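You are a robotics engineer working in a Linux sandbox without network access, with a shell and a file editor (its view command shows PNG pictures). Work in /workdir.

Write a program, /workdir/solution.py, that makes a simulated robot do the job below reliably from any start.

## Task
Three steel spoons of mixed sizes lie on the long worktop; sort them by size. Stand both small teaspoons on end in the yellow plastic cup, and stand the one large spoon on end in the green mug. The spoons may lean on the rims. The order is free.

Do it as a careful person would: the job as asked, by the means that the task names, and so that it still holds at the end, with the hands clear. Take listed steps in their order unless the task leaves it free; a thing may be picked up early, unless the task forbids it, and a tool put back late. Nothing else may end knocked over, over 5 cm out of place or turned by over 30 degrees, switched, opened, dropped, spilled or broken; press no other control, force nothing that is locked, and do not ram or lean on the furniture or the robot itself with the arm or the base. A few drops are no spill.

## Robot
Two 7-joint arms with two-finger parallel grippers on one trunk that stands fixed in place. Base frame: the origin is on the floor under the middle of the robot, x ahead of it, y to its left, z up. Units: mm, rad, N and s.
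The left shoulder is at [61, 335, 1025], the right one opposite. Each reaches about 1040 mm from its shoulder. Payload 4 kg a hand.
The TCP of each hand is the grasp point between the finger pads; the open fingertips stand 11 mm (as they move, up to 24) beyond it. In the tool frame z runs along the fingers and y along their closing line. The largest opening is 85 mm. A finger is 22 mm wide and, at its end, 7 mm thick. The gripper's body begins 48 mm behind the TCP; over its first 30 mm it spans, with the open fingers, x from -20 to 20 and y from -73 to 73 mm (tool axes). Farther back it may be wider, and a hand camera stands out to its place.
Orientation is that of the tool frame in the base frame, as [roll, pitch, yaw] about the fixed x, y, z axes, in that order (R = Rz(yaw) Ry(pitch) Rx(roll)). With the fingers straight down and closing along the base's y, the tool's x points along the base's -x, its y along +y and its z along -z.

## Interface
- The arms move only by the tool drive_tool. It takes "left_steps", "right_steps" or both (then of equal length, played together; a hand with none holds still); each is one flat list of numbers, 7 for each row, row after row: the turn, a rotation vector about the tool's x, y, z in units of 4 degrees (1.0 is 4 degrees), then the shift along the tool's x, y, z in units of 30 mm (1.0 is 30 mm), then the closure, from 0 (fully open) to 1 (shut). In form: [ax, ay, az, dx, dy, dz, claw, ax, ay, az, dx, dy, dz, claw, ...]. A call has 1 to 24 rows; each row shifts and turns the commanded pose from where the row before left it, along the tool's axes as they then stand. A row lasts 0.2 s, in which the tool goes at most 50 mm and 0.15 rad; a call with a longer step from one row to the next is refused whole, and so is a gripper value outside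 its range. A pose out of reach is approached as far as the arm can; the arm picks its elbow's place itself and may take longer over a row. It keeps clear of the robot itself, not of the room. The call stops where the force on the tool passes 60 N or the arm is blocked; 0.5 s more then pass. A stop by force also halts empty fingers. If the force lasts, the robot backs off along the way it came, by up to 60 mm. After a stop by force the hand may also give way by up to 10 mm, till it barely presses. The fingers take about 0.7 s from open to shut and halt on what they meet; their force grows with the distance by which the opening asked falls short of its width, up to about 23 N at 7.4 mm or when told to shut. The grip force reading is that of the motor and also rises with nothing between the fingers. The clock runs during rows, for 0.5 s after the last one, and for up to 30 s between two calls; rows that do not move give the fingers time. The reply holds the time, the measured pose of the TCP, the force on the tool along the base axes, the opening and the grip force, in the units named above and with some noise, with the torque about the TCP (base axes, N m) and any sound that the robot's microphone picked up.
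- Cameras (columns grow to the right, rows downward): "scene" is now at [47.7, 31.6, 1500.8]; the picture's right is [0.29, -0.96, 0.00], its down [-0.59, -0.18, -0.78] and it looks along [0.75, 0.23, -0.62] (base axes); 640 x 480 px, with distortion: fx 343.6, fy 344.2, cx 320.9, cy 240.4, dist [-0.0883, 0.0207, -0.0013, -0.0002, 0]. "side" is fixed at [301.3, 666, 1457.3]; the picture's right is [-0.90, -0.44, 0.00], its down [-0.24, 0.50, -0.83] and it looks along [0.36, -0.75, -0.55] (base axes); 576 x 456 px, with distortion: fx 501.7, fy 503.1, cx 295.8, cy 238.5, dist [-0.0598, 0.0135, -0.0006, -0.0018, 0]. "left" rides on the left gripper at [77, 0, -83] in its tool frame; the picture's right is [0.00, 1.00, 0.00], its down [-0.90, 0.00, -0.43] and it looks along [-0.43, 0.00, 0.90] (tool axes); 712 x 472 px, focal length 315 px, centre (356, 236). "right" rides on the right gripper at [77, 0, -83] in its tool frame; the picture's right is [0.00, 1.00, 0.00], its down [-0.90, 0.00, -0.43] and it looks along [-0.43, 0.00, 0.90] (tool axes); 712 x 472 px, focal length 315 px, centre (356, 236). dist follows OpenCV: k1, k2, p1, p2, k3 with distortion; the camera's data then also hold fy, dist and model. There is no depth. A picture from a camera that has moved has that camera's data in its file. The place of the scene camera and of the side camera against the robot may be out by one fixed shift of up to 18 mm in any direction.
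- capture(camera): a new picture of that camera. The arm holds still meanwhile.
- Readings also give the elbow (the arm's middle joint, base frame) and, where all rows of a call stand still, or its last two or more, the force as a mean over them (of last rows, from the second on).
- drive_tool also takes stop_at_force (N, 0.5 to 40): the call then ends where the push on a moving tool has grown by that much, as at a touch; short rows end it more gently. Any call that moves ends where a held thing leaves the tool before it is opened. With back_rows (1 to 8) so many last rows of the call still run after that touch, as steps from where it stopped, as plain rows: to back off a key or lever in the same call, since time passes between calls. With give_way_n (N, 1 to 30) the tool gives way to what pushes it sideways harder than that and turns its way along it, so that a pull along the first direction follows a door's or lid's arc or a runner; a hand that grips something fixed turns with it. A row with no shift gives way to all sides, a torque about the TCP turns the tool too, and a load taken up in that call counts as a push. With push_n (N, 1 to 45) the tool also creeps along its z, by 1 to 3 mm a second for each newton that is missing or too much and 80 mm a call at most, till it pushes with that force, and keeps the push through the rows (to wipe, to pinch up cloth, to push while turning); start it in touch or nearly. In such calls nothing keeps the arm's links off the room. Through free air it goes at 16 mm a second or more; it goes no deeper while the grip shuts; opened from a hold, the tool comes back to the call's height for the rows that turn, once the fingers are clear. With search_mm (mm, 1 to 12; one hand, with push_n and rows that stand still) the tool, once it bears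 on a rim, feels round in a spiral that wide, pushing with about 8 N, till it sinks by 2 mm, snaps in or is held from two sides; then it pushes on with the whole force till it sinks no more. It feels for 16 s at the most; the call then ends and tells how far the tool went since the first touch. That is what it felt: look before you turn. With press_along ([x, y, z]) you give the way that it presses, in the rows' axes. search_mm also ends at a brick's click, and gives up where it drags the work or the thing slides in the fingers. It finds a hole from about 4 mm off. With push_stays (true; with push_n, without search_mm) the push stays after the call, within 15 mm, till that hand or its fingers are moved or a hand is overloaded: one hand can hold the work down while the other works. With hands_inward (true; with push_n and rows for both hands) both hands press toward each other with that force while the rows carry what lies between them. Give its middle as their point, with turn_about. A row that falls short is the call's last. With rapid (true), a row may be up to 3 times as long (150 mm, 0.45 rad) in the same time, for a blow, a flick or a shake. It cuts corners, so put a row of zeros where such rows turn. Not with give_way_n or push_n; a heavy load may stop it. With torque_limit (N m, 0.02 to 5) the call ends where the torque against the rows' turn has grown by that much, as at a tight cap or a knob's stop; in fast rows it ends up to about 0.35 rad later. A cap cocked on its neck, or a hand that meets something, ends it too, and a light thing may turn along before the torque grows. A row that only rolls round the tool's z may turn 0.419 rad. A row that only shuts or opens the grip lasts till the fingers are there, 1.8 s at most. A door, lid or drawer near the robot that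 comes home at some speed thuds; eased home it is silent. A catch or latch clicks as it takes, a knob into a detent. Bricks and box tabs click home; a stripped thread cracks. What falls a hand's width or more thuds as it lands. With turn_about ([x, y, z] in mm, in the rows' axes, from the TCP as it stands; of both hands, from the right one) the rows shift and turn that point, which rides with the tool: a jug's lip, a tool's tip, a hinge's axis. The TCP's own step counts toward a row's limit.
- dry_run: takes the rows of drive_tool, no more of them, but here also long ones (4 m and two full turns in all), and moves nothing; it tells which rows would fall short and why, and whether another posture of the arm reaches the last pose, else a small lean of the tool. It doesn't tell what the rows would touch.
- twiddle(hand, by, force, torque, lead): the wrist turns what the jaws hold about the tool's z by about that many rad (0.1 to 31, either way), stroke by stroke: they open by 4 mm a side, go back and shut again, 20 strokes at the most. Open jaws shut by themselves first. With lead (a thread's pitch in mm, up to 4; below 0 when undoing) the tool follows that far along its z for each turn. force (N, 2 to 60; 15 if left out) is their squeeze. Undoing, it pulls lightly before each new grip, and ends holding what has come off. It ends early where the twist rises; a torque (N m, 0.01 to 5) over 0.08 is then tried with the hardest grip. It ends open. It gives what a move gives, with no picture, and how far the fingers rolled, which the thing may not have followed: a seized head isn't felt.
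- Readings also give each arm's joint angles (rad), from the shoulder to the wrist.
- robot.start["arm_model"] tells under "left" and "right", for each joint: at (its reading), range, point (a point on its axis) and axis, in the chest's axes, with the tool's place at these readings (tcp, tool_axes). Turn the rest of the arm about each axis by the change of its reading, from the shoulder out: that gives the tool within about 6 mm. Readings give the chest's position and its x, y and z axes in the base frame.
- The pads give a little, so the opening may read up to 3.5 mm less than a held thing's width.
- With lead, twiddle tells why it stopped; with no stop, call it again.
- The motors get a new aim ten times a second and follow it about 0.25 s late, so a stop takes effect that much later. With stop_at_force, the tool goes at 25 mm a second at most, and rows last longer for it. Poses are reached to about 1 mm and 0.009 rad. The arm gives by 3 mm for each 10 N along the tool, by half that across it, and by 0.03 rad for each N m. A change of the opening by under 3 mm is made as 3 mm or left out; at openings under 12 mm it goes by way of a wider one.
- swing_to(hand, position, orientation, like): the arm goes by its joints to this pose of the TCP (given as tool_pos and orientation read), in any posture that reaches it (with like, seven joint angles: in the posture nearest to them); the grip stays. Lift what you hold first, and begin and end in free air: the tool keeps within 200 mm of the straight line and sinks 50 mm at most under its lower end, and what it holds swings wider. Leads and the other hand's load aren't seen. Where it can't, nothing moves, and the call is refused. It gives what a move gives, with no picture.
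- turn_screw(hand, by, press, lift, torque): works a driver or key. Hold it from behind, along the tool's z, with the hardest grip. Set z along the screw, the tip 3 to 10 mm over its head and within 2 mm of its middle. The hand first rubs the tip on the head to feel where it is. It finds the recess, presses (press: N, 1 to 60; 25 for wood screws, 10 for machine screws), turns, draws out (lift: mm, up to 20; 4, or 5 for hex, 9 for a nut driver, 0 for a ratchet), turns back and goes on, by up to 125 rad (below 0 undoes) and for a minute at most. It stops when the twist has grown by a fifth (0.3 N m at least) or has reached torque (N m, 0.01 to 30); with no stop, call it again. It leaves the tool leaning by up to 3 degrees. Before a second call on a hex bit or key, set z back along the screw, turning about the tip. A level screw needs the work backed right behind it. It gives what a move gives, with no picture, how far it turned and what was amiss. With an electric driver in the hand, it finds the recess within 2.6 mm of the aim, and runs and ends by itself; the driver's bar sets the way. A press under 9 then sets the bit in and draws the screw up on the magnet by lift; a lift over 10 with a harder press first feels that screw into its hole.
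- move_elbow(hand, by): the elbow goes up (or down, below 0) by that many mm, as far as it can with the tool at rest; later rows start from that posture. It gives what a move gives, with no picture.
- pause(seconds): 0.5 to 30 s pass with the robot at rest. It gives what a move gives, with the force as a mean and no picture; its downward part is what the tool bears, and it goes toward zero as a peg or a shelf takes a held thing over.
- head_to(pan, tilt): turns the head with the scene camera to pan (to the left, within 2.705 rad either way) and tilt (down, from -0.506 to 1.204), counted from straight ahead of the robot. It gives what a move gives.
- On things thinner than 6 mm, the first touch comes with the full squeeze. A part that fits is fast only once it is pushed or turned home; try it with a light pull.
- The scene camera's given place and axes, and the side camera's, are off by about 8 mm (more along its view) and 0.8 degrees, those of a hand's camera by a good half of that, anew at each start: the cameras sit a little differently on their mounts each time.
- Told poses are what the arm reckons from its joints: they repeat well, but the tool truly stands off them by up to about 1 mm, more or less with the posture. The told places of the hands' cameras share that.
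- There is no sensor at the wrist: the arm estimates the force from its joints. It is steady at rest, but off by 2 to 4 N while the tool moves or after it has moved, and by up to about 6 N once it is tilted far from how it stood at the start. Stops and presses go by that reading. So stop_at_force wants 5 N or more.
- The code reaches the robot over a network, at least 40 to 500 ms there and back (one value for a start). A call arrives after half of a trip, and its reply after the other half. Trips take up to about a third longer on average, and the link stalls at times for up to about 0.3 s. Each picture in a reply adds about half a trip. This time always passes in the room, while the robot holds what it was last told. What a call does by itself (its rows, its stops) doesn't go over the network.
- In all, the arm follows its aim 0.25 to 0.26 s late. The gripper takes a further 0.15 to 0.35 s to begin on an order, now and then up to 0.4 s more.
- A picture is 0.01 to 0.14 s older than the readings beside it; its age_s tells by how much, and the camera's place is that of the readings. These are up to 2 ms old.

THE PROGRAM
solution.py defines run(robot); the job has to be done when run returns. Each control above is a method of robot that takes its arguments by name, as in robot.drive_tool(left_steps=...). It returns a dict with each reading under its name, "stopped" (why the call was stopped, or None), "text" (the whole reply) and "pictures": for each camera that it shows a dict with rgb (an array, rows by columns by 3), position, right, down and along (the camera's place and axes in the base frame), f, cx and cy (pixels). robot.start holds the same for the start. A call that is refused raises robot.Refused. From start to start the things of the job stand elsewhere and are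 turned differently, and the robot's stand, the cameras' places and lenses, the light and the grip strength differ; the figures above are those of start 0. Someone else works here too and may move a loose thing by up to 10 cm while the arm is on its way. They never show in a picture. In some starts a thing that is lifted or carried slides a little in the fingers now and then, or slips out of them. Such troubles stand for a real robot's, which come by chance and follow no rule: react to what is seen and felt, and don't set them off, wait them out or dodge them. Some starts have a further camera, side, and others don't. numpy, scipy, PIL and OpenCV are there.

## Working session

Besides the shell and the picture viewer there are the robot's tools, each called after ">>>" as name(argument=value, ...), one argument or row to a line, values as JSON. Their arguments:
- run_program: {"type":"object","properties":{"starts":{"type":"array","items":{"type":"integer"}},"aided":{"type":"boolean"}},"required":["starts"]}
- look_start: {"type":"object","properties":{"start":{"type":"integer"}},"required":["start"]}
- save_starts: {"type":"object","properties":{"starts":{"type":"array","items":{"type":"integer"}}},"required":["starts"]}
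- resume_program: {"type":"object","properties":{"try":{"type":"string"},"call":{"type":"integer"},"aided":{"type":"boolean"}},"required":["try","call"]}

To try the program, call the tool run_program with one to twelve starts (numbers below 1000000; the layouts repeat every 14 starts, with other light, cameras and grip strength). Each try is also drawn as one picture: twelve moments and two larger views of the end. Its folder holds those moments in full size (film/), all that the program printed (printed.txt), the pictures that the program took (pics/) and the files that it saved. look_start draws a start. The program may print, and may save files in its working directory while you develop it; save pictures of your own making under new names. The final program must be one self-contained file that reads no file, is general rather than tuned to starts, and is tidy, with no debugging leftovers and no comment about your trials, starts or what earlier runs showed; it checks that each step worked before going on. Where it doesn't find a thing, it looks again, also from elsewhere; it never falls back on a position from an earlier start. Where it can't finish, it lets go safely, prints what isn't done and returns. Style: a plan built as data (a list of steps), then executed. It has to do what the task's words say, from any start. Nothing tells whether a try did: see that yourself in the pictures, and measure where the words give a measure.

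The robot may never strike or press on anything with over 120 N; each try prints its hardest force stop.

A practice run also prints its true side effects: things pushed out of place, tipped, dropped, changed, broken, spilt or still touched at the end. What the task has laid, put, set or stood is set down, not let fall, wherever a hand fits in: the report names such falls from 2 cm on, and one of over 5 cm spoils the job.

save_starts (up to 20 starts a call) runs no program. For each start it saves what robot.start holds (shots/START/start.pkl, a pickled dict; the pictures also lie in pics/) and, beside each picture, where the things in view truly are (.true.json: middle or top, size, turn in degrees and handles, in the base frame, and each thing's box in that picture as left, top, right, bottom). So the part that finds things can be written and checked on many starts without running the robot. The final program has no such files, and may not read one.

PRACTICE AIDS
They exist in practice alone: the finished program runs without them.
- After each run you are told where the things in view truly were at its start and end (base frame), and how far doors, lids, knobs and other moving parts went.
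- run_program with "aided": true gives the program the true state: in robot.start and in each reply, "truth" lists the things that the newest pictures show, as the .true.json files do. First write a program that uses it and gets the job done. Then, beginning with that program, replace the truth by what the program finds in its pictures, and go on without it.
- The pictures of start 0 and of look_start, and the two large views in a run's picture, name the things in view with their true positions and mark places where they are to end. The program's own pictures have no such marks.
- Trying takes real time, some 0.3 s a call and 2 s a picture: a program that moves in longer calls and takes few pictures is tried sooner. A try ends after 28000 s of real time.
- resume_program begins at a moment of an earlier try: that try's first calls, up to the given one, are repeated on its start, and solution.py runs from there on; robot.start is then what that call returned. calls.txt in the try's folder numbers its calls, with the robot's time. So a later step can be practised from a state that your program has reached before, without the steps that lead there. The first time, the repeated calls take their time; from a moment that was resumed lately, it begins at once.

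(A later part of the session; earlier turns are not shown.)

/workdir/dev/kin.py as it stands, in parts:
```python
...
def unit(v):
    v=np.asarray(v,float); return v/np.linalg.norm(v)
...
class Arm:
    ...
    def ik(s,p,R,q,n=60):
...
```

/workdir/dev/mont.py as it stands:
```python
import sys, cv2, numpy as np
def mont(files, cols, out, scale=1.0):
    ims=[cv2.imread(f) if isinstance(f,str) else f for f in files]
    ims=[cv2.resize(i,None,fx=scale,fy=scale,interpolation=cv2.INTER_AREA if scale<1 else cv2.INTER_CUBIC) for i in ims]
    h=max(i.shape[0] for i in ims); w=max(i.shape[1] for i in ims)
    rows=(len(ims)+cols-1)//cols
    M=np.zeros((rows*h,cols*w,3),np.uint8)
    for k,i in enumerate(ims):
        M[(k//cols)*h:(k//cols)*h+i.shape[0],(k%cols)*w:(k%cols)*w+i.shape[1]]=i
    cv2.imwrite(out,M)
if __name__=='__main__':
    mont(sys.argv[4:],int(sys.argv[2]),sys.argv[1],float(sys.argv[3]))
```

View /workdir/v/a.png

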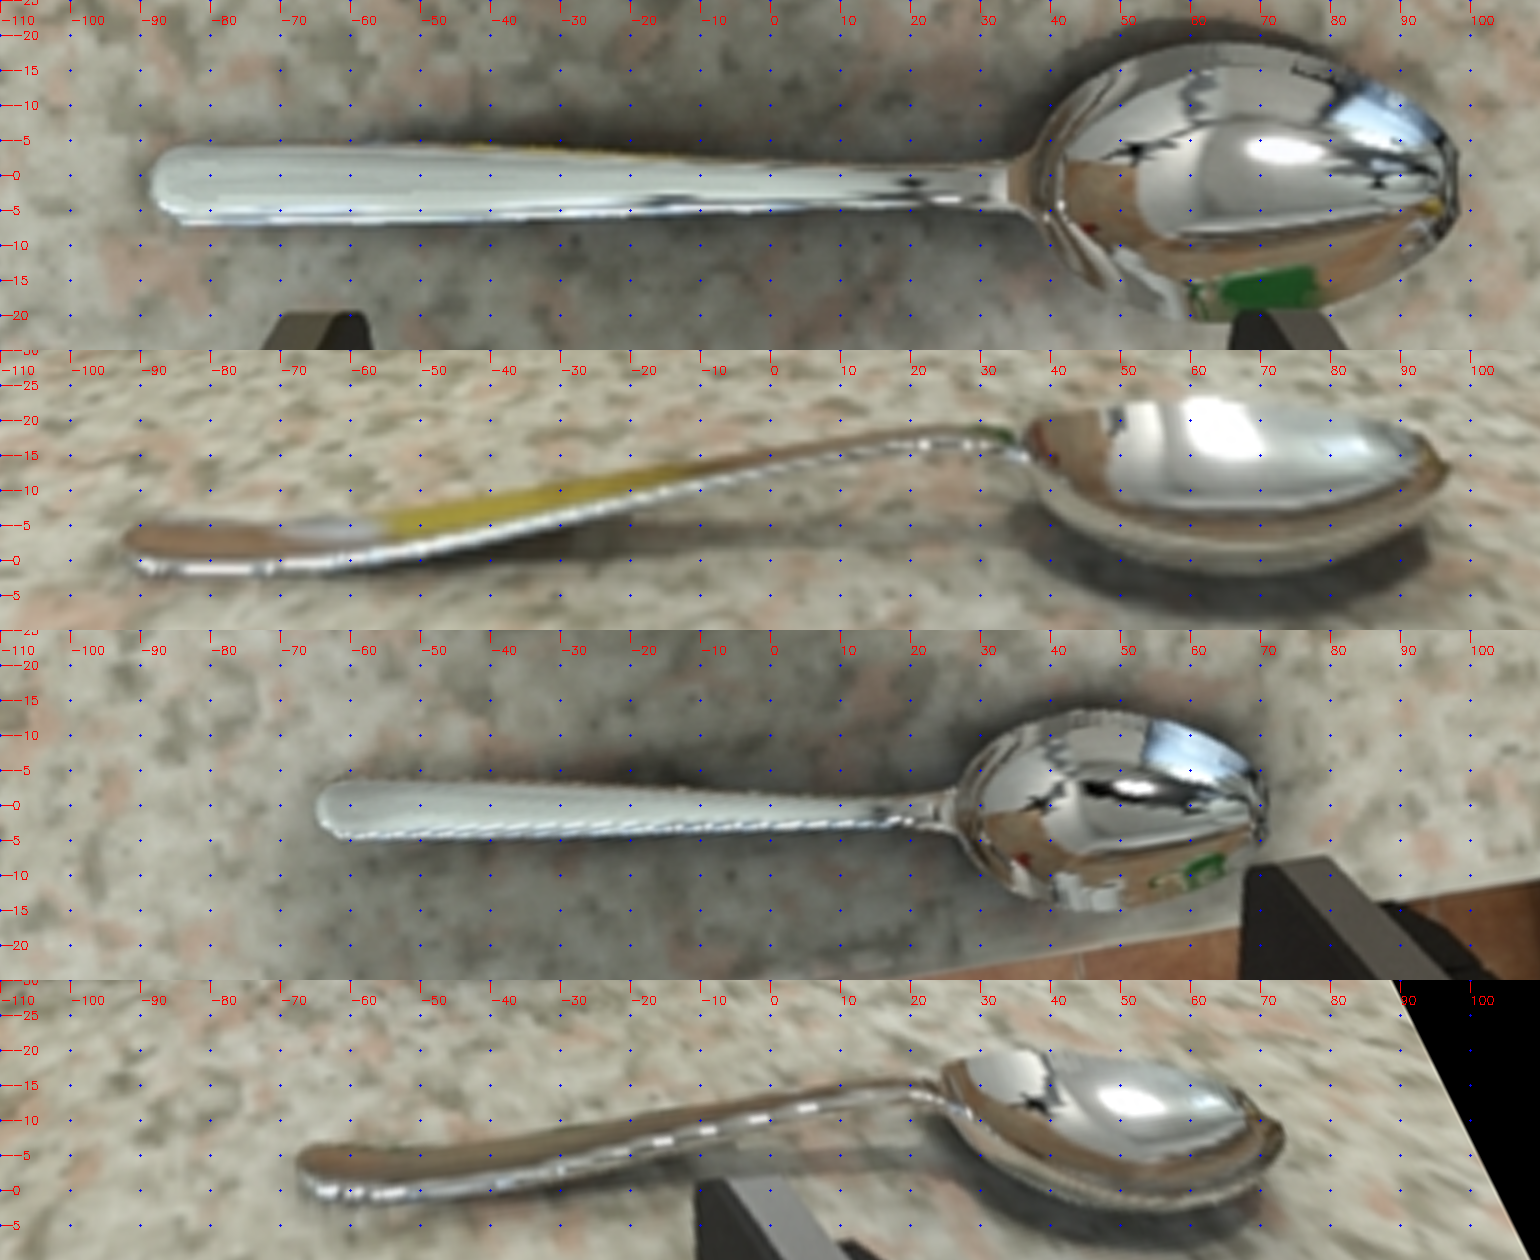

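```bash
cd /workdir; cat > dev/t2.py <<'E'
import pickle,sys,json,glob; sys.path.insert(0,'dev')
from kin import *
def frame(az,tilt):
    z=np.array([np.sin(tilt)*np.cos(az),np.sin(tilt)*np.sin(az),-np.cos(tilt)])
    x=np.array([np.cos(tilt)*np.cos(az),np.cos(tilt)*np.sin(az),np.sin(tilt)])
    return np.c_[x,np.cross(z,x),z]
def things(i):
    seen={}
    for f in glob.glob(f'shots/{i}/pics/*.true.json'):
        for o in json.load(open(f))['things']: seen[tuple(o['centre'])]=o
    return list(seen.values())
if __name__=='__main__':
  for i in range(14):
    for t in things(i):
        if 'spoon' not in t['name']: continue
        yaw=np.radians(t['yaw']); d=np.array([np.cos(yaw),np.sin(yaw),0]); L=t['size'][0]
        c=np.array([*t['centre'][:2],790])+d*((35 if L<150 else 65)-L/2)
        out=''
        for h,sg in (('left',1),('right',-1)):
            ok=[]
            for a in range(-40,60,5):
                R=frame(yaw,np.radians(a)); p=c-R@[-11*np.sign(a),0,24]
                w=p-R[:,2]*309.5
                if np.linalg.norm(w-[60,330*sg,1024.6])<725 and w[1]>-540: ok.append(a)
            out+=f' {h}: '+(f'{min(ok)}..{max(ok)}' if ok else '-').ljust(9)
        print(i,t['name'].ljust(9),t['centre'][:2],t['yaw'],out)
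E
python3 dev/t2.py
```

```text
0 teaspoon  [731.0, 241.0] -124.0  left: -40..10   right: -40..-40 
0 spoon     [720.0, 20.0] -90.0  left: 0..55     right: -40..-20 
0 teaspoon  [650.0, -63.0] -99.0  left: -10..55   right: -40..15  
1 teaspoon  [703.0, 197.0] 150.0  left: -40..5    right: -        
1 spoon     [752.0, -24.0] -98.0  left: -         right: -40..-20 
1 teaspoon  [691.0, -363.0] 42.0  left: -         right: -25..45  
2 teaspoon  [786.0, 224.0] -81.0  left: 10..55    right: -        
2 spoon     [770.0, 20.0] -90.0  left: 30..55    right: -        
2 teaspoon  [690.0, -75.0] 94.0  left: -40..-20  right: -25..55  
3 teaspoon  [737.0, 180.0] -16.0  left: -10..55   right: 45..55   
3 spoon     [767.0, -127.0] 52.0  left: -         right: 0..55    
3 teaspoon  [711.0, -323.0] -49.0  left: 35..55    right: -25..55  
4 teaspoon  [730.0, 437.0] -64.0  left: -25..55   right: -        
4 spoon     [709.0, 84.0] -88.0  left: -15..55   right: -40..-30 
4 teaspoon  [709.0, -318.0] 106.0  left: -         right: -40..25  
5 teaspoon  [773.0, 146.0] 126.0  left: -40..-15  right: -        
5 spoon     [755.0, -92.0] 77.0  left: -         right: 5..55    
5 teaspoon  [756.0, -420.0] -95.0  left: -         right: -25..30  
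6 teaspoon  [782.0, 295.0] -163.0  left: -40..-10  right: -        
6 spoon     [733.0, 8.0] 65.0  left: -         right: 5..55    
6 teaspoon  [801.0, -486.0] 148.0  left: -         right: -40..-15 
7 teaspoon  [691.0, 372.0] -72.0  left: -40..55   right: -        
7 spoon     [708.0, -37.0] 48.0  left: -         right: -5..55   
7 teaspoon  [823.0, -383.0] 148.0  left: -         right: -40..-20 
8 teaspoon  [696.0, 367.0] -99.0  left: -40..35   right: -        
8 spoon     [730.0, -101.0] -81.0  left: 20..55    right: -40..5   
8 teaspoon  [716.0, -311.0] 157.0  left: -         right: -40..5   
9 teaspoon  [750.0, 378.0] -119.0  left: -40..0    right: -        
9 spoon     [692.0, 108.0] -69.0  left: -20..55   right: -        
9 teaspoon  [684.0, -226.0] -41.0  left: 20..55    right: -30..55  
10 teaspoon  [731.0, 289.0] 176.0  left: -40..0    right: -        
10 spoon     [720.0, 70.0] -90.0  left: -10..55   right: -40..-30 
10 teaspoon  [640.0, -32.0] -88.0  left: -15..55   right: -40..15  
11 teaspoon  [695.0, 146.0] 156.0  left: -40..5    right: -        
11 spoon     [696.0, -51.0] 93.0  left: -40..-15  right: -15..55  
11 teaspoon  [699.0, -345.0] -162.0  left: -         right: -40..10  
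12 teaspoon  [707.0, 356.0] 153.0  left: -40..5    right: -        
12 spoon     [695.0, 78.0] -29.0  left: -10..55   right: 15..55   
12 teaspoon  [718.0, -240.0] 166.0  left: -40..-40  right: -40..5   
13 teaspoon  [750.0, 375.0] -131.0  left: -40..0    right: -        
13 spoon     [742.0, 43.0] 97.0  left: -40..-15  right: 40..55   
13 teaspoon  [697.0, -410.0] -38.0  left: 45..55    right: -20..55  
```

```bash
cd /workdir; cat > dev/explore2.py <<'E'
import pickle
from scipy.spatial.transform import Slerp
def frame(az,tilt):
    z=np.array([np.sin(tilt)*np.cos(az),np.sin(tilt)*np.sin(az),-np.cos(tilt)])
    x=np.array([np.cos(tilt)*np.cos(az),np.cos(tilt)*np.sin(az),np.sin(tilt)])
    return np.c_[x,np.cross(z,x),z]
rad=np.radians
np.set_printoptions(precision=1,suppress=True)
def run(robot):
    st=robot.start
    arms={h:Arm(st,h) for h in ('left','right')}
    S={'last':st,'w':{'left':85,'right':85}}; log=[]
    def pose(h):
        r=S['last']; return np.array(r[h+'_tool_pos']),Rot.from_euler('xyz',r[h+'_orientation']).as_matrix()
    def swing(h,p,R,q7=0):
        sg=1 if h=='left' else -1
        az=np.arctan2(p[1]-335*sg,p[0]-60)
        q,ok=arms[h].ik(np.array(p,float),R,[-sg*az,0.8,0,1.0,0,1.0,q7],200)
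        S['last']=robot.swing_to(hand=h,position=[float(v) for v in p],orientation=[float(v) for v in Rot.from_matrix(R).as_euler('xyz')],like=[float(v) for v in q])
    def drive(h,poses,tag='',**kw):
        while poses:
            p0,R0=pose(h); rows=[]
            for p,R in poses[:24]:
                rows+=[*(Rot.from_matrix(R0.T@R).as_rotvec()/rad(4)),*(R0.T@(p-p0)/30),1-S['w'][h]/85]; p0,R0=p,R
            r=S['last']=robot.drive_tool(**{h+'_steps':[float(v) for v in rows]},**kw); poses=poses[24:]
            pp,RR=pose(h)
            print(tag,r['clock'],'err',pp-p0,round(np.degrees(Rot.from_matrix(RR@R0.T).magnitude()),1),'F',r[h+'_wrist_force'],'w',r[h+'_gripper_width'],r[h+'_gripper_force'],r['stopped'],list(r['pictures']),np.round(r[h+'_joint angles'],1))
            if r['stopped']: print(r['text'][:300]); break
    def line(h,p,R,step=25,turn=0.1,tag='',**kw):
        p0,R0=pose(h); v=Rot.from_matrix(R@R0.T).as_rotvec()
        n=int(np.ceil(max(np.linalg.norm(p-p0)/step,np.linalg.norm(v)/turn,1)))
        drive(h,[(p0+(p-p0)*k/n,Rot.from_rotvec(v*k/n).as_matrix()@R0) for k in range(1,n+1)],tag,**kw)
    def grip(h,w):
        S['w'][h]=w; drive(h,[pose(h)]*2,'grip')
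    def cap(c,tag):
        r=robot.capture(camera=c); log.append((tag,c,r,S['last']))
        print('  ',tag,c,[(t['name'],t['centre'],t['yaw'],t['tilt'],t['foot_top_z']) for t in r['truth']['things' if isinstance(r['truth'],dict) else slice(None)] if 'spoon' in t['name']] if c=='side' else '')
        return r
    tr=st['truth']; tr=tr['things'] if isinstance(tr,dict) else tr
    cup=[t for t in tr if t['name']=='plastic cup'][0]; mug=[t for t in tr if t['name']=='mug'][0]
    h='left'; Z=np.array([0,0,1.])
    swing('right',[560,-400,1100],frame(0,rad(25)))
    swing('left',[600,250,1100],frame(0,rad(25)))
    jobs=[([t for t in tr if t['name']=='teaspoon' and t['centre'][1]<0][0],cup,35,20,-20),([t for t in tr if t['name']=='spoon'][0],mug,62,20,-30)]
    for t,goal,sc,a,az in jobs:
        yaw=rad(t['yaw']); d=np.array([np.cos(yaw),np.sin(yaw),0]); L=t['size'][0]
        end=np.array([*t['centre'][:2],790])-d*L/2
        R=frame(yaw,rad(a)); p=end+d*sc-R@[-11,0,24]
        swing(h,p+Z*200,R); grip(h,24)
        line(h,p+Z*60,R,tag='above'); cap(h,'above')
        line(h,p+Z*8,R,tag='near'); cap(h,'near')
        line(h,p-Z*6,R,step=1,tag='touch',stop_at_force=6)
        print('z rel',pose(h)[0]-p)
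        for k in range(3):
            r=S['last']=robot.pause(seconds=0.5); print(pose(h)[0]-p,r[h+'_wrist_force'])
            if r[h+'_wrist_force'][2]<3: break
            line(h,pose(h)[0]+Z*0.7,R,tag='back')
        grip(h,0); cap(h,'gripped')
        p1,R1=pose(h); tip=R1.T@(end+d*L+Z*L*0.07-p1); axis=R1.T@unit(d*L+Z*L*0.06)
        line(h,p1+Z*30,R,step=10,tag='lift'); cap(h,'lifted'); cap('side','lifted')
        line(h,p1+Z*230,R,tag='lift')
        # insertion frame
        u=np.array([np.cos(rad(az)),np.sin(rad(az)),0]); lean=rad(10)
        down=-Z*np.cos(lean)-u*np.sin(lean); ty=-np.cross(u,Z)
        A=np.c_[axis,[0,1,0],np.cross(axis,[0,1,0])]; B=np.c_[down,ty,np.cross(down,ty)]
        Ri=B@A.T; print('tool z',Ri[:,2]*100)
        bottom=np.array([*goal['centre'][:2],800 if goal is cup else 803])-u*8
        pi=bottom-Ri@tip
        hover=pi+Z*115
        line(h,hover-u*100,Ri,tag='turn'); cap(h,'hover'); cap('side','hover'); print('tip',pose(h)[0]+pose(h)[1]@tip)
        line(h,hover,Ri,tag='over'); cap('side','over')
        line(h,pi+Z*20,Ri,step=15,tag='in')
        line(h,pi,Ri,step=4,tag='in',stop_at_force=8); cap(h,'in'); cap('side','in')
        grip(h,20); cap('side','open')
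        line(h,pi-Ri[:,2]*60+Z*10,Ri,step=12,tag='out'); cap(h,'out'); cap('side','out')
        line(h,pi-Ri[:,2]*100+Z*120,Ri,tag='out')
    pickle.dump(log,open('log.pkl','wb'))
E
cat dev/kin.py dev/explore2.py > solution.py
```

```text
(no output)
```

>>> run_program(
  starts=[0],
  aided=true,
)

```text
start 0: the program ran to its end; ended at 97 s after 60 calls; force stops 0; side effects: none; picture: runs/004_start0/film.png
truly, at the start (base frame, mm): teaspoon middle [731.0, 241.0, 797.0], turned -124.0 degrees; plastic cup middle [834.0, 88.0, 840.0], turned -143.0 degrees; spoon middle [720.0, 20.0, 799.0], turned -90.0 degrees; mug middle [949.0, -107.0, 837.0], turned -82.0 degrees; teaspoon middle [650.0, -63.0, 797.0], turned -99.0 degrees
truly, at the end (base frame, mm): teaspoon middle [731.0, 241.0, 797.0], turned -124.0 degrees; plastic cup middle [834.0, 88.0, 840.0], turned -143.0 degrees; spoon middle [971.0, -98.0, 873.0], turned 171.0 degrees; mug middle [949.0, -107.0, 837.0], turned -81.0 degrees; teaspoon middle [666.0, -142.0, 797.0], turned -97.0 degrees; tumbler middle [1050.0, -30.0, 836.0], turned -90.0 degrees; tumbler middle [1000.0, 70.0, 836.0], turned -90.0 degrees; milk jug middle [1120.0, -125.0, 840.0], turned -100.0 degrees; mug middle [1060.0, -300.0, 837.0], turned -160.0 degrees; kitchen scale tare button middle [1174.0, -35.0, 809.0], slid to -0.0 (shut 0.0, open 2.0)
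truly, parts that move: filter cupboard door turns from 0 (shut) to 88 (open) degrees: 0 at the start, 0 to 0 on the way, 0 at the end; top drawer slides from 0 (shut) to 400 (open) mm: 0 at the start, 0 to 0 on the way, 0 at the end; kitchen scale tare button slides from 0 (shut) to 2 (open) mm: -0 at the start, -0 to -0 on the way, -0 at the end; kettle lid turns from 0 (shut) to 82 (open) degrees: -0 at the start, -0 to -0 on the way, -0 at the end
rel [ 0.1  0.  -0.1]
[ 0.  -0.1 -0.1] [0.0, 0.1, 0.2]
grip 73.4 err [0.  0.  0.3] 0.5 F [-0.2, 0.2, -0.2] w 9.5 22.3 None [] [ 0.1  1.2 -0.6  0.7  0.3  1.2  1.2]
   gripped left 
lift 74.8 err [-0.1  0.1 -0.1] 0.3 F [-0.5, -1.2, -1.8] w 9.5 22.7 None [] [ 0.1  1.2 -0.6  0.7  0.2  1.3  1.2]
   lifted left 
   lifted side [('teaspoon', [731.0, 241.0, 797.0], -124.0, 0, [790.0, 804.0]), ('spoon', [720.0, 20.0, 828.0], -91.0, 0, [819.0, 837.0]), ('teaspoon', [666.0, -142.0, 797.0], -97.0, 5, [789.0, 805.0])]
lift 78.2 err [ -1.2   0.5 -32.8] 0.3 F [-0.9, 0.9, 0.2] w 9.5 23.0 None [] [ 0.3  1.2 -0.6  0.   0.2  1.8  1.2]
tool z [ 77.5 -44.7 -44.7]
turn 84.5 err [-0.3 -0.5  0.3] 0.2 F [-0.7, 0.9, -0.4] w 9.5 22.6 None [] [ 0.2  0.9 -0.4  1.1  1.   0.1  2.5]
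   hover left 
   hover side [('teaspoon', [731.0, 241.0, 797.0], -124.0, 0, [790.0, 804.0]), ('spoon', [868.0, -63.0, 1012.0], 149.0, 84, [918.0, 1107.0]), ('teaspoon', [666.0, -142.0, 797.0], -97.0, 5, [789.0, 805.0])]
tip [855.  -54.1 918.3]
over 86.6 err [ 0.2 -0.  -0.3] 0.2 F [-1.6, 3.3, -0.2] w 9.5 22.6 None [] [ 0.3  1.3 -0.8  0.3  0.9  0.5  3.1]
   over side [('teaspoon', [731.0, 241.0, 797.0], -124.0, 0, [790.0, 804.0]), ('spoon', [955.0, -112.0, 1012.0], 149.0, 84, [917.0, 1107.0]), ('teaspoon', [666.0, -142.0, 797.0], -97.0, 5, [789.0, 805.0])]
in 88.8 err [0.2 1.  0.2] 0.2 F [-1.1, 1.9, -0.3] w 9.5 23.0 None [] [ 0.3  1.3 -0.7  0.5  0.9  0.3  2.9]
in 90.6 err [ 0.4 -0.   0.3] 0.5 F [-1.2, 0.9, -1.4] w 9.5 23.0 None [] [ 0.3  1.3 -0.7  0.5  0.9  0.3  2.8]
   in left 
   in side [('teaspoon', [731.0, 241.0, 797.0], -124.0, 0, [790.0, 804.0]), ('spoon', [955.0, -111.0, 897.0], 140.0, 82, [802.0, 993.0]), ('teaspoon', [666.0, -142.0, 797.0], -97.0, 5, [789.0, 805.0])]
grip 92.5 err [ 0.  -0.1  0.2] 0.0 F [-0.9, 0.7, -0.8] w 20.5 0.0 None [] [ 0.3  1.3 -0.7  0.5  0.9  0.3  2.8]
   open side [('teaspoon', [731.0, 241.0, 797.0], -124.0, 0, [790.0, 804.0]), ('spoon', [971.0, -98.0, 873.0], 171.0, 56, [788.0, 958.0]), ('teaspoon', [666.0, -142.0, 797.0], -97.0, 5, [789.0, 805.0])]
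out 94.6 err [-0.7  0.5 -0.7] 0.2 F [-0.5, 1.6, 0.0] w 20.5 0.2 None [] [ 0.3  1.1 -0.3  0.9  1.   0.1  2.5]
   out left 
   out side [('teaspoon', [731.0, 241.0, 797.0], -124.0, 0, [790.0, 804.0]), ('spoon', [971.0, -98.0, 873.0], 171.0, 56, [788.0, 958.0]), ('teaspoon', [666.0, -142.0, 797.0], -97.0, 5, [789.0, 805.0])]
out 96.9 err [-0.5 -0.5  0.5] 0.1 F [-0.4, 1.9, -0.3] w 20.5 0.1 None [] [ 0.2  0.9 -0.6  1.   0.9  0.3  2.6]
```

```bash
cd /workdir; head -42 runs/004_start0/printed.txt | cut -c1-260
```

```text
grip 23.1 err [0.3 0.5 0.5] 0.2 F [-1.8, -0.6, 0.8] w 23.6 0.0 None [] [ 0.3  1.  -0.4  0.4  0.   1.6  1.2]
above 24.9 err [0.4 0.4 0.1] 0.4 F [0.9, -0.7, -0.4] w 23.6 0.1 None [] [ 0.3  1.1 -0.4  0.8  0.   1.2  1.3]
   above left 
near 26.3 err [ 0.8 -0.1  0.5] 0.3 F [-0.4, 0.5, -0.9] w 23.6 0.1 None [] [ 0.3  1.1 -0.4  0.8  0.   1.1  1.3]
   near left 
touch 30.2 err [ 0.2 -0.4  6. ] 0.4 F [-0.8, 0.0, 0.1] w 23.6 0.6 stopped in row 15 (left hand): the force on the tool changed by as much as was asked; the commanded pose now lies on the row's line, as far along as the tool got [] [ 0.3  1.1 -0.4  0.9  0.   1.
clock: 30.2
left_tool_pos: [655.3, -30.9, 816.3]
left_orientation: [-3.14, -0.345, -1.733]
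left_wrist_force: [-0.8, 0.0, 0.1]
left_wrist_torque: [-0.11, 0.05, 0.06]
left_gripper_width: 23.6
left_gripper_force: 0.6
left_joint angles: [0.258, 1.119, -0.4, 0.852, 0.028, 1.11, 1.299]
left_elbow: [426.1,
z rel [ 0.2 -0.4 -0. ]
[ 0.4 -0.6  0.1] [-0.3, -0.2, -0.8]
grip 33.1 err [ 0.   0.  -0.1] 0.1 F [-0.7, -0.4, -1.0] w 0.0 18.7 None [] [ 0.3  1.1 -0.4  0.9  0.   1.1  1.3]
   gripped left 
lift 34.5 err [-0.3 -0.1 -0.1] 0.3 F [-0.6, 0.1, -2.6] w 0.0 18.8 None [] [ 0.3  1.1 -0.4  0.8  0.   1.2  1.3]
   lifted left 
   lifted side [('teaspoon', [731.0, 241.0, 797.0], -124.0, 0, [790.0, 804.0]), ('spoon', [720.0, 20.0, 799.0], -90.0, 0, [790.0, 808.0]), ('teaspoon', [666.0, -142.0, 797.0], -97.0, 5, [789.0, 805.0])]
lift 37.4 err [-0.2  0.9 -0.1] 0.2 F [-0.8, 0.2, -0.7] w 0.0 18.8 None [] [ 0.4  1.1 -0.4  0.2  0.   1.8  1.2]
tool z [ 84.2 -30.6 -44.5]
turn 42.5 err [-0.1 -0.5 -0.2] 0.3 F [-0.3, 0.3, 1.0] w 0.0 18.5 None [] [ 0.8  0.6  0.8  1.9  0.8 -0.6  2.2]
   hover left 
   hover side [('teaspoon', [731.0, 241.0, 797.0], -124.0, 0, [790.0, 804.0]), ('spoon', [720.0, 20.0, 799.0], -90.0, 0, [790.0, 808.0]), ('teaspoon', [666.0, -142.0, 797.0], -97.0, 5, [789.0, 805.0])]
tip [732.1 124.8 914.8]
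over 44.4 err [0.3 1.3 0.3] 0.1 F [-1.2, 1.3, -1.5] w 0.0 18.2 None [] [ 0.7  0.8  0.7  1.5  1.  -0.4  1.9]
   over side [('teaspoon', [731.0, 241.0, 797.0], -124.0, 0, [790.0, 804.0]), ('spoon', [720.0, 20.0, 799.0], -90.0, 0, [790.0, 808.0]), ('teaspoon', [666.0, -142.0, 797.0], -97.0, 5, [789.0, 805.0])]
in 46.6 err [ 0.2 -0.6  0.5] 0.2 F [-0.9, -0.6, 1.2] w 0.0 18.2 None [] [ 0.7  1.   0.8  1.6  0.6 -0.6  2.1]
in 48.4 err [ 0.3 -0.8 -0.6] 0.2 F [-0.6, 0.7, 1.7] w 0.0 18.7 None [] [ 0.7  1.   0.8  1.6  0.6 -0.6  2.1]
   in left 
   in side [('teaspoon', [731.0, 241.0, 797.0], -124.0, 0, [790.0, 804.0]), ('spoon', [720.0, 20.0, 799.0], -90.0, 0, [790.0, 808.0]), ('teaspoon', [666.0, -142.0, 797.0], -97.0, 5, [789.0, 805.0])]
grip 50.3 err [0.  0.1 0.1] 0.5 F [-0.9, 0.1, 2.1] w 20.1 0.0 None [] [ 0.7  1.   0.8  1.6  0.6 -0.7  2.1]
   open side [('teaspoon', [731.0, 241.0, 797.0], -124.0, 0, [790.0, 804.0]), ('spoon', [720.0, 20.0, 799.0], -90.0, 0, [790.0, 808.0]), ('teaspoon', [666.0, -142.0, 797.0], -97.0, 5, [789.0, 805.0])]
out 52.3 err [-0.7  0.3  0.6] 0.2 F [-0.6, 1.0, 0.4] w 20.1 0.0 None [] [ 0.8  0.9  0.8  1.8  0.6 -0.7  2.2]
   out left 
   out side [('teaspoon', [731.0, 241.0, 797.0], -124.0, 0, [790.0, 804.0]), ('spoon', [720.0, 20.0, 799.0], -90.0, 0, [790.0, 808.0]), ('teaspoon', [666.0, -142.0, 797.0], -97.0, 5, [789.0, 805.0])]
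out 54.9 err [ 0.9 -0.2  0.4] 0.6 F [0.3, 1.4, 0.3] w 20.1 0.1 None [] [ 0.8  0.5  0.7  1.8  1.  -0.4  2. ]
grip 63.7 err [ 0.2  0.2 -0.2] 0.5 F [-0.9, -0.3, -1.6] w 23.9 0.1 None [] [ 0.2  1.2 -0.6  0.1  0.2  1.8  1.2]
above 65.7 err [0.6 0.3 0.4] 0.2 F [0.2, -0.6, 0.0] w 23.9 0.0 None [] [ 0.1  1.2 -0.6  0.6  0.2  1.3  1.2]
```

View /workdir/runs/004_start0/film.png

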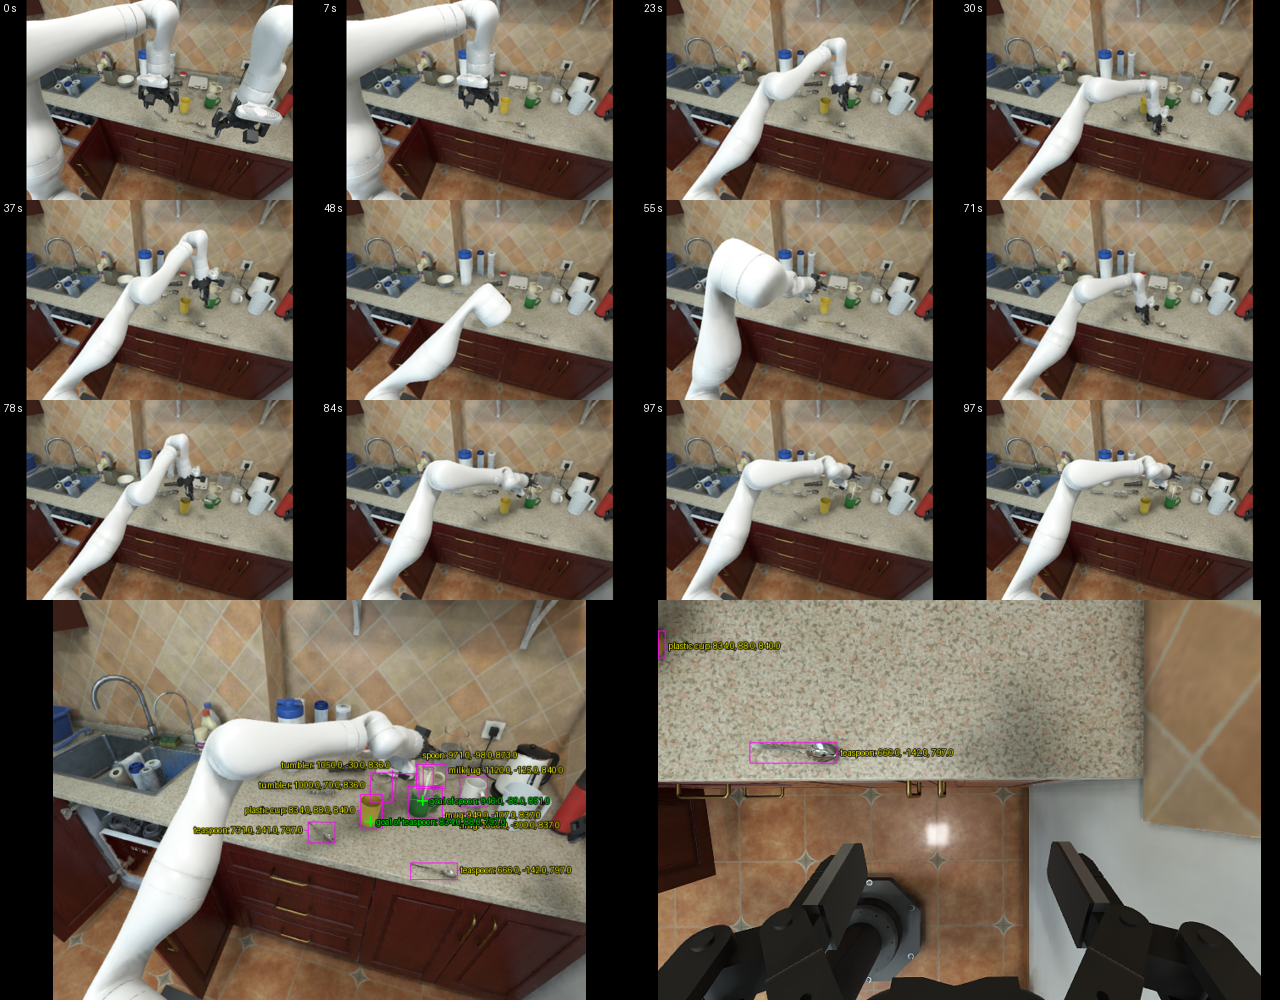

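```bash
cd /workdir; python3 - <<'E'
import pickle,sys,cv2; sys.path.insert(0,'dev')
from mont import mont
log=pickle.load(open('runs/004_start0/log.pkl','rb'))
for i,(tag,c,r,l) in enumerate(log[:4]):
    print(i,tag,c,l['clock'],[(t['name'],t['centre']) for t in r['truth']])
print([(i,l[0],l[1]) for i,l in enumerate(log)])
sel=[i for i,l in enumerate(log) if l[1]=='left']
mont([log[i][2]['pictures']['left']['rgb'][...,::-1] for i in [sel[0],sel[7],sel[8],sel[10],sel[11],sel[12]]],3,'v/a.png',0.9)
E
sed -n 43,44p runs/004_start0/printed.txt | cut -c1-300
```

```text
0 above left 24.9 [('teaspoon', [731.0, 241.0, 797.0]), ('plastic cup', [834.0, 88.0, 840.0]), ('spoon', [720.0, 20.0, 799.0]), ('mug', [949.0, -107.0, 837.0]), ('teaspoon', [650.0, -63.0, 797.0]), ('tumbler', [1000.0, 70.0, 836.0]), ('tumbler', [1050.0, -30.0, 836.0])]
1 near left 26.3 [('teaspoon', [731.0, 241.0, 797.0]), ('plastic cup', [834.0, 88.0, 840.0]), ('spoon', [720.0, 20.0, 799.0]), ('mug', [949.0, -107.0, 837.0]), ('teaspoon', [667.0, -142.0, 797.0]), ('tumbler', [1000.0, 70.0, 836.0]), ('tumbler', [1050.0, -30.0, 836.0]), ('filter cupboard door', [637.0, -155.0, 412.0]), ('top drawer', [839.0, 328.0, 627.0])]
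2 gripped left 33.1 [('teaspoon', [731.0, 241.0, 797.0]), ('plastic cup', [834.0, 88.0, 840.0]), ('spoon', [720.0, 20.0, 799.0]), ('mug', [949.0, -107.0, 837.0]), ('teaspoon', [666.0, -142.0, 797.0]), ('tumbler', [1000.0, 70.0, 836.0]), ('tumbler', [1050.0, -30.0, 836.0]), ('filter cupboard door', [637.0, -155.0, 412.0]), ('top drawer', [839.0, 328.0, 627.0])]
3 lifted left 34.5 [('teaspoon', [731.0, 241.0, 797.0]), ('plastic cup', [834.0, 88.0, 840.0]), ('spoon', [720.0, 20.0, 799.0]), ('mug', [949.0, -107.0, 837.0]), ('teaspoon', [666.0, -142.0, 797.0]), ('tumbler', [1000.0, 70.0, 836.0]), ('tumbler', [1050.0, -30.0, 836.0])]
[(0, 'above', 'left'), (1, 'near', 'left'), (2, 'gripped', 'left'), (3, 'lifted', 'left'), (4, 'lifted', 'side'), (5, 'hover', 'left'), (6, 'hover', 'side'), (7, 'over', 'side'), (8, 'in', 'left'), (9, 'in', 'side'), (10, 'open', 'side'), (11, 'out', 'left'), (12, 'out', 'side'), (13, 'above', 'left'), (14, 'near', 'left'), (15, 'gripped', 'left'), (16, 'lifted', 'left'), (17, 'lifted', 'side'), (18, 'hover', 'left'), (19, 'hover', 'side'), (20, 'over', 'side'), (21, 'in', 'left'), (22, 'in', 'side'), (23, 'open', 'side'), (24, 'out', 'left'), (25, 'out', 'side')]
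   above left 
near 67.1 err [-0.4  0.2 -0.4] 0.2 F [-1.3, -1.8, -0.2] w 23.9 0.2 None [] [ 0.1  1.2 -0.6  0.7  0.3  1.2  1.2]
```

View /workdir/v/a.png

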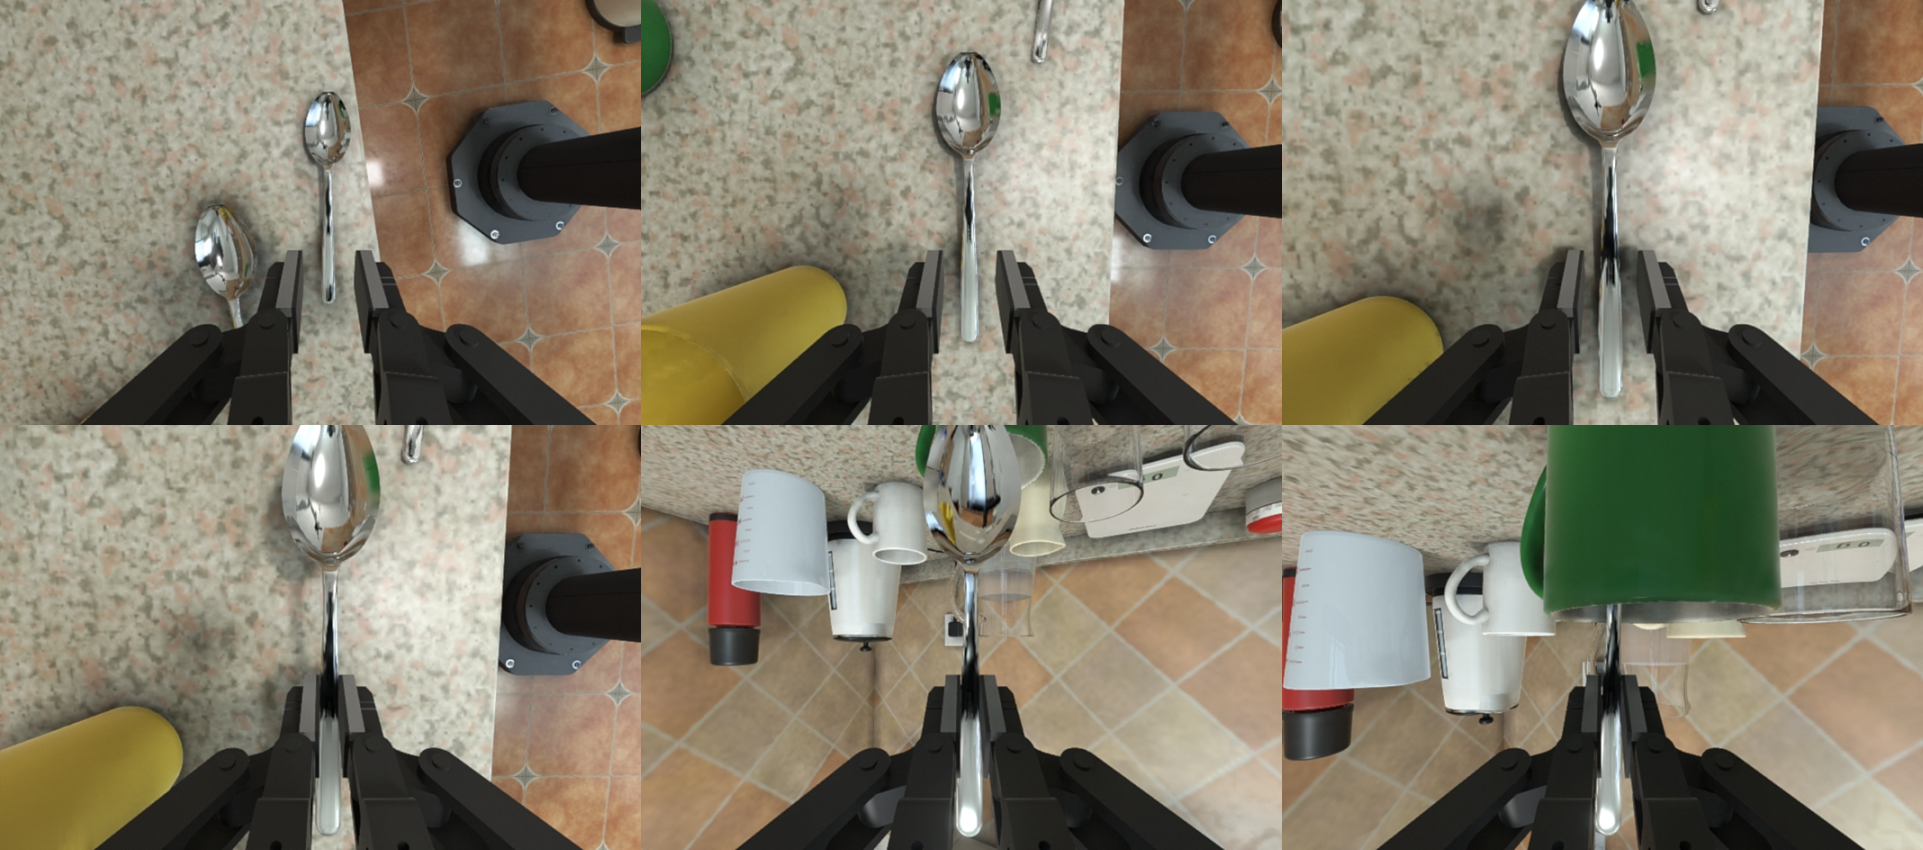

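```bash
cd /workdir; cat > dev/explore3.py <<'E'
import pickle
def frame(az,tilt):
    z=np.array([np.sin(tilt)*np.cos(az),np.sin(tilt)*np.sin(az),-np.cos(tilt)])
    x=np.array([np.cos(tilt)*np.cos(az),np.cos(tilt)*np.sin(az),np.sin(tilt)])
    return np.c_[x,np.cross(z,x),z]
rad=np.radians
SURVEY=[(660,400,1060,25,26),(690,290,1050,-10,20),(660,160,1060,-50,28),(740,50,1060,5,38),(560,370,1080,-20,55)]
def run(robot):
    st=robot.start
    arms={h:Arm(st,h) for h in ('left','right')}
    S={'last':st}; log=[]
    def swing(h,v):
        sg=1 if h=='left' else -1
        p=np.array([v[0],v[1]*sg,v[2]],float); R=frame(rad(v[3]*sg),rad(v[4]))
        az=np.arctan2(p[1]-335*sg,p[0]-60)
        q,ok=arms[h].ik(p,R,[-sg*az,0.8,0,1.0,0,1.0,0],200)
        r=S['last']=robot.swing_to(hand=h,position=[float(v) for v in p],orientation=[float(v) for v in Rot.from_matrix(R).as_euler('xyz')],like=[float(v) for v in q])
        if r['stopped']: print(r['stopped'])
    for h in ('right','left'): swing(h,SURVEY[-1])
    for h in ('right','left'):
        for v in SURVEY:
            swing(h,v); r=robot.capture(camera=h); log.append(('survey',h,r,S['last']))
    if S['last']['clock']>0 and abs(st['left_tool_pos'][0]-430.5)<0.01:
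        print(robot.dry_run(left_steps=[0,0,0,0,0,1,0, 0,0,0,0,0,25,0]))
        print(robot.dry_run(left_steps=[0,0,0,0,0,1,0]))
    pickle.dump(log,open('log.pkl','wb'))
E
cat dev/kin.py dev/explore3.py > solution.py
```

```text
(no output)
```

>>> run_program(
  starts=[0,1,2,3,4,5,6],
  aided=true,
)

```text
start 0: the program ran to its end; ended at 59 s after 24 calls; force stops 0; side effects: none; picture: runs/005_start0/film.png
truly, at the start (base frame, mm): teaspoon middle [731.0, 241.0, 797.0], turned -124.0 degrees; plastic cup middle [834.0, 88.0, 840.0], turned -143.0 degrees; spoon middle [720.0, 20.0, 799.0], turned -90.0 degrees; mug middle [949.0, -107.0, 837.0], turned -82.0 degrees; teaspoon middle [650.0, -63.0, 797.0], turned -99.0 degrees
truly, at the end (base frame, mm): teaspoon middle [731.0, 241.0, 797.0], turned -124.0 degrees; plastic cup middle [834.0, 88.0, 840.0], turned -143.0 degrees; spoon middle [720.0, 20.0, 799.0], turned -90.0 degrees; mug middle [949.0, -107.0, 837.0], turned -82.0 degrees; teaspoon middle [650.0, -63.0, 797.0], turned -99.0 degrees
truly, parts that move: top drawer slides from 0 (shut) to 400 (open) mm: 0 at the start, 0 to 0 on the way, 0 at the end
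{'stopped': None, 'text': 'left hand would fall short: row 2 (row 2: joint 4 at its end (1 is at the shoulder); short by 177.0 mm and 0.0 rad; no clear posture reaches the last pose from here)', 'left hand would fall short': 'row 2 (row 2: joint 4 at its end (1 is at the shoulder); short by 177.0 mm and 0.0 rad; no clear posture reaches the last pose from here)', 'truth': [{'name': 'teaspoon', 'centre': [731.0, 241.0, 797.0], 'size': [140.0, 29.0, 14.0], 'yaw': -124.0, 'tilt': 0, 'foot_top_z': [790.0, 804.0], 'handles': [[742.0, 257.0, 797.0]]}, {'name': 'plastic cup', 'centre': [834.0, 88.0, 840.0], 'size': [74.0, 72.0, 100.0], 'yaw': -143.0, 'tilt': 0, 'foot_top_z': [790.0, 890.0]}, {'name': 'spoon', 'centre': [720.0, 20.0, 799.0], 'size': [189.0, 39.0, 18.0], 'yaw': -90.0, 'tilt': 0, 'foot_top_z': [790.0, 808.0], 'handles': [[720.0, 46.0, 798.0]]}, {'name': 'mug', 'centre': [949.0, -107.0, 837.0], 'size': [116.0, 78.0, 95.0], 'yaw': -82.0, 'tilt': 0, 'foot_top_z': [790.0, 885.0], 'handles': [[957.0, -160.0, 845.0]]}, {'name': 'teaspoon', 'centre': [650.0, -63.0, 797.0], 'size': [140.0, 29.0, 14.0], 'yaw': -99.0, 'tilt': 0, 'foot_top_z': [790.0, 804.0], 'handles': [[653.0, -44.0, 797.0]]}], 'pictures': {}}
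{'stopped': None, 'text': 'every row is in reach', 'every row is in reach': '', 'truth': [{'name': 'teaspoon', 'centre': [731.0, 241.0, 797.0], 'size': [140.0, 29.0, 14.0], 'yaw': -124.0, 'tilt': 0, 'foot_top_z': [790.0, 804.0], 'handles': [[742.0, 257.0, 797.0]]}, {'name': 'plastic cup', 'centre': [834.0, 88.0, 840.0], 'size': [74.0, 72.0, 100.0], 'yaw': -143.0, 'tilt': 0, 'foot_top_z': [790.0, 890.0]}, {'name': 'spoon', 'centre': [720.0, 20.0, 799.0], 'size': [189.0, 39.0, 18.0], 'yaw': -90.0, 'tilt': 0, 'foot_top_z': [790.0, 808.0], 'handles': [[720.0, 46.0, 798.0]]}, {'name': 'mug', 'centre': [949.0, -107.0, 837.0], 'size': [116.0, 78.0, 95.0], 'yaw': -82.0, 'tilt': 0, 'foot_top_z': [790.0, 885.0], 'handles': [[957.0, -160.0, 845.0]]}, {'name': 'teaspoon', 'centre': [650.0, -63.0, 797.0], 'size': [140.0, 29.0, 14.0], 'yaw': -99.0, 'tilt': 0, 'foot_top_z': [790.0, 804.0], 'handles': [[653.0, -44.0, 797.0]]}], 'pictures': {}}

start 1: the program ran to its end; ended at 56 s after 22 calls; force stops 0; side effects: none; picture: runs/005_start1/film.png
truly, at the start (base frame, mm): teaspoon middle [703.0, 197.0, 797.0], turned 150.0 degrees; plastic cup middle [842.0, 53.0, 840.0], turned -167.0 degrees; spoon middle [752.0, -24.0, 799.0], turned -98.0 degrees; mug middle [902.0, -170.0, 837.0], turned -142.0 degrees; teaspoon middle [691.0, -363.0, 797.0], turned 42.0 degrees
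truly, at the end (base frame, mm): teaspoon middle [703.0, 197.0, 797.0], turned 150.0 degrees; plastic cup middle [842.0, 53.0, 840.0], turned -167.0 degrees; spoon middle [752.0, -24.0, 799.0], turned -98.0 degrees; mug middle [902.0, -170.0, 837.0], turned -142.0 degrees; teaspoon middle [691.0, -363.0, 797.0], turned 42.0 degrees
truly, parts that move: top drawer slides from 0 (shut) to 400 (open) mm: 0 at the start, 0 to 0 on the way, 0 at the end

start 2: the program ran to its end; ended at 65 s after 22 calls; force stops 0; side effects: none; picture: runs/005_start2/film.png
truly, at the start (base frame, mm): teaspoon middle [786.0, 224.0, 797.0], turned -81.0 degrees; plastic cup middle [944.0, 14.0, 840.0], turned 75.0 degrees; spoon middle [770.0, 20.0, 799.0], turned -90.0 degrees; mug middle [811.0, -202.0, 837.0], turned -139.0 degrees; teaspoon middle [690.0, -75.0, 797.0], turned 94.0 degrees
truly, at the end (base frame, mm): teaspoon middle [786.0, 224.0, 797.0], turned -81.0 degrees; plastic cup middle [944.0, 14.0, 840.0], turned 75.0 degrees; spoon middle [770.0, 20.0, 799.0], turned -90.0 degrees; mug middle [811.0, -202.0, 837.0], turned -139.0 degrees; teaspoon middle [690.0, -75.0, 797.0], turned 94.0 degrees

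start 3: the program ran to its end; ended at 65 s after 22 calls; force stops 0; side effects: none; picture: runs/005_start3/film.png
truly, at the start (base frame, mm): teaspoon middle [737.0, 180.0, 797.0], turned -16.0 degrees; plastic cup middle [885.0, 14.0, 840.0], turned -6.0 degrees; spoon middle [767.0, -127.0, 799.0], turned 52.0 degrees; mug middle [978.0, -160.0, 837.0], turned -156.0 degrees; teaspoon middle [711.0, -323.0, 797.0], turned -49.0 degrees
truly, at the end (base frame, mm): teaspoon middle [737.0, 180.0, 797.0], turned -16.0 degrees; plastic cup middle [885.0, 14.0, 840.0], turned -6.0 degrees; spoon middle [767.0, -127.0, 799.0], turned 52.0 degrees; mug middle [978.0, -160.0, 837.0], turned -156.0 degrees; teaspoon middle [711.0, -323.0, 797.0], turned -49.0 degrees

start 4: the program ran to its end; ended at 70 s after 22 calls; force stops 0; side effects: none; picture: runs/005_start4/film.png
truly, at the start (base frame, mm): teaspoon middle [730.0, 437.0, 797.0], turned -64.0 degrees; plastic cup middle [825.0, 125.0, 840.0], turned 44.0 degrees; spoon middle [709.0, 84.0, 799.0], turned -88.0 degrees; mug middle [823.0, -183.0, 837.0], turned 17.0 degrees; teaspoon middle [709.0, -318.0, 797.0], turned 106.0 degrees
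truly, at the end (base frame, mm): teaspoon middle [730.0, 437.0, 797.0], turned -64.0 degrees; plastic cup middle [825.0, 125.0, 840.0], turned 44.0 degrees; spoon middle [709.0, 84.0, 799.0], turned -88.0 degrees; mug middle [823.0, -183.0, 837.0], turned 17.0 degrees; teaspoon middle [709.0, -318.0, 797.0], turned 106.0 degrees

start 5: the program ran to its end; ended at 60 s after 22 calls; force stops 0; side effects: none; picture: runs/005_start5/film.png
truly, at the start (base frame, mm): teaspoon middle [773.0, 146.0, 797.0], turned 126.0 degrees; plastic cup middle [941.0, -42.0, 840.0], turned -172.0 degrees; spoon middle [755.0, -92.0, 799.0], turned 77.0 degrees; mug middle [881.0, -210.0, 837.0], turned -96.0 degrees; teaspoon middle [756.0, -420.0, 797.0], turned -95.0 degrees
truly, at the end (base frame, mm): teaspoon middle [773.0, 146.0, 797.0], turned 126.0 degrees; plastic cup middle [941.0, -42.0, 840.0], turned -172.0 degrees; spoon middle [755.0, -92.0, 799.0], turned 77.0 degrees; mug middle [881.0, -210.0, 837.0], turned -96.0 degrees; teaspoon middle [756.0, -420.0, 797.0], turned -95.0 degrees

start 6: the program ran to its end; ended at 69 s after 22 calls; force stops 0; side effects: none; picture: runs/005_start6/film.png
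truly, at the start (base frame, mm): teaspoon middle [782.0, 295.0, 797.0], turned -163.0 degrees; plastic cup middle [855.0, 18.0, 840.0], turned -163.0 degrees; spoon middle [733.0, 8.0, 799.0], turned 65.0 degrees; mug middle [896.0, -270.0, 837.0], turned 157.0 degrees; teaspoon middle [801.0, -486.0, 797.0], turned 148.0 degrees
truly, at the end (base frame, mm): teaspoon middle [782.0, 295.0, 797.0], turned -163.0 degrees; plastic cup middle [855.0, 18.0, 840.0], turned -163.0 degrees; spoon middle [733.0, 8.0, 799.0], turned 65.0 degrees; mug middle [896.0, -270.0, 837.0], turned 157.0 degrees; teaspoon middle [801.0, -486.0, 797.0], turned 148.0 degrees
```

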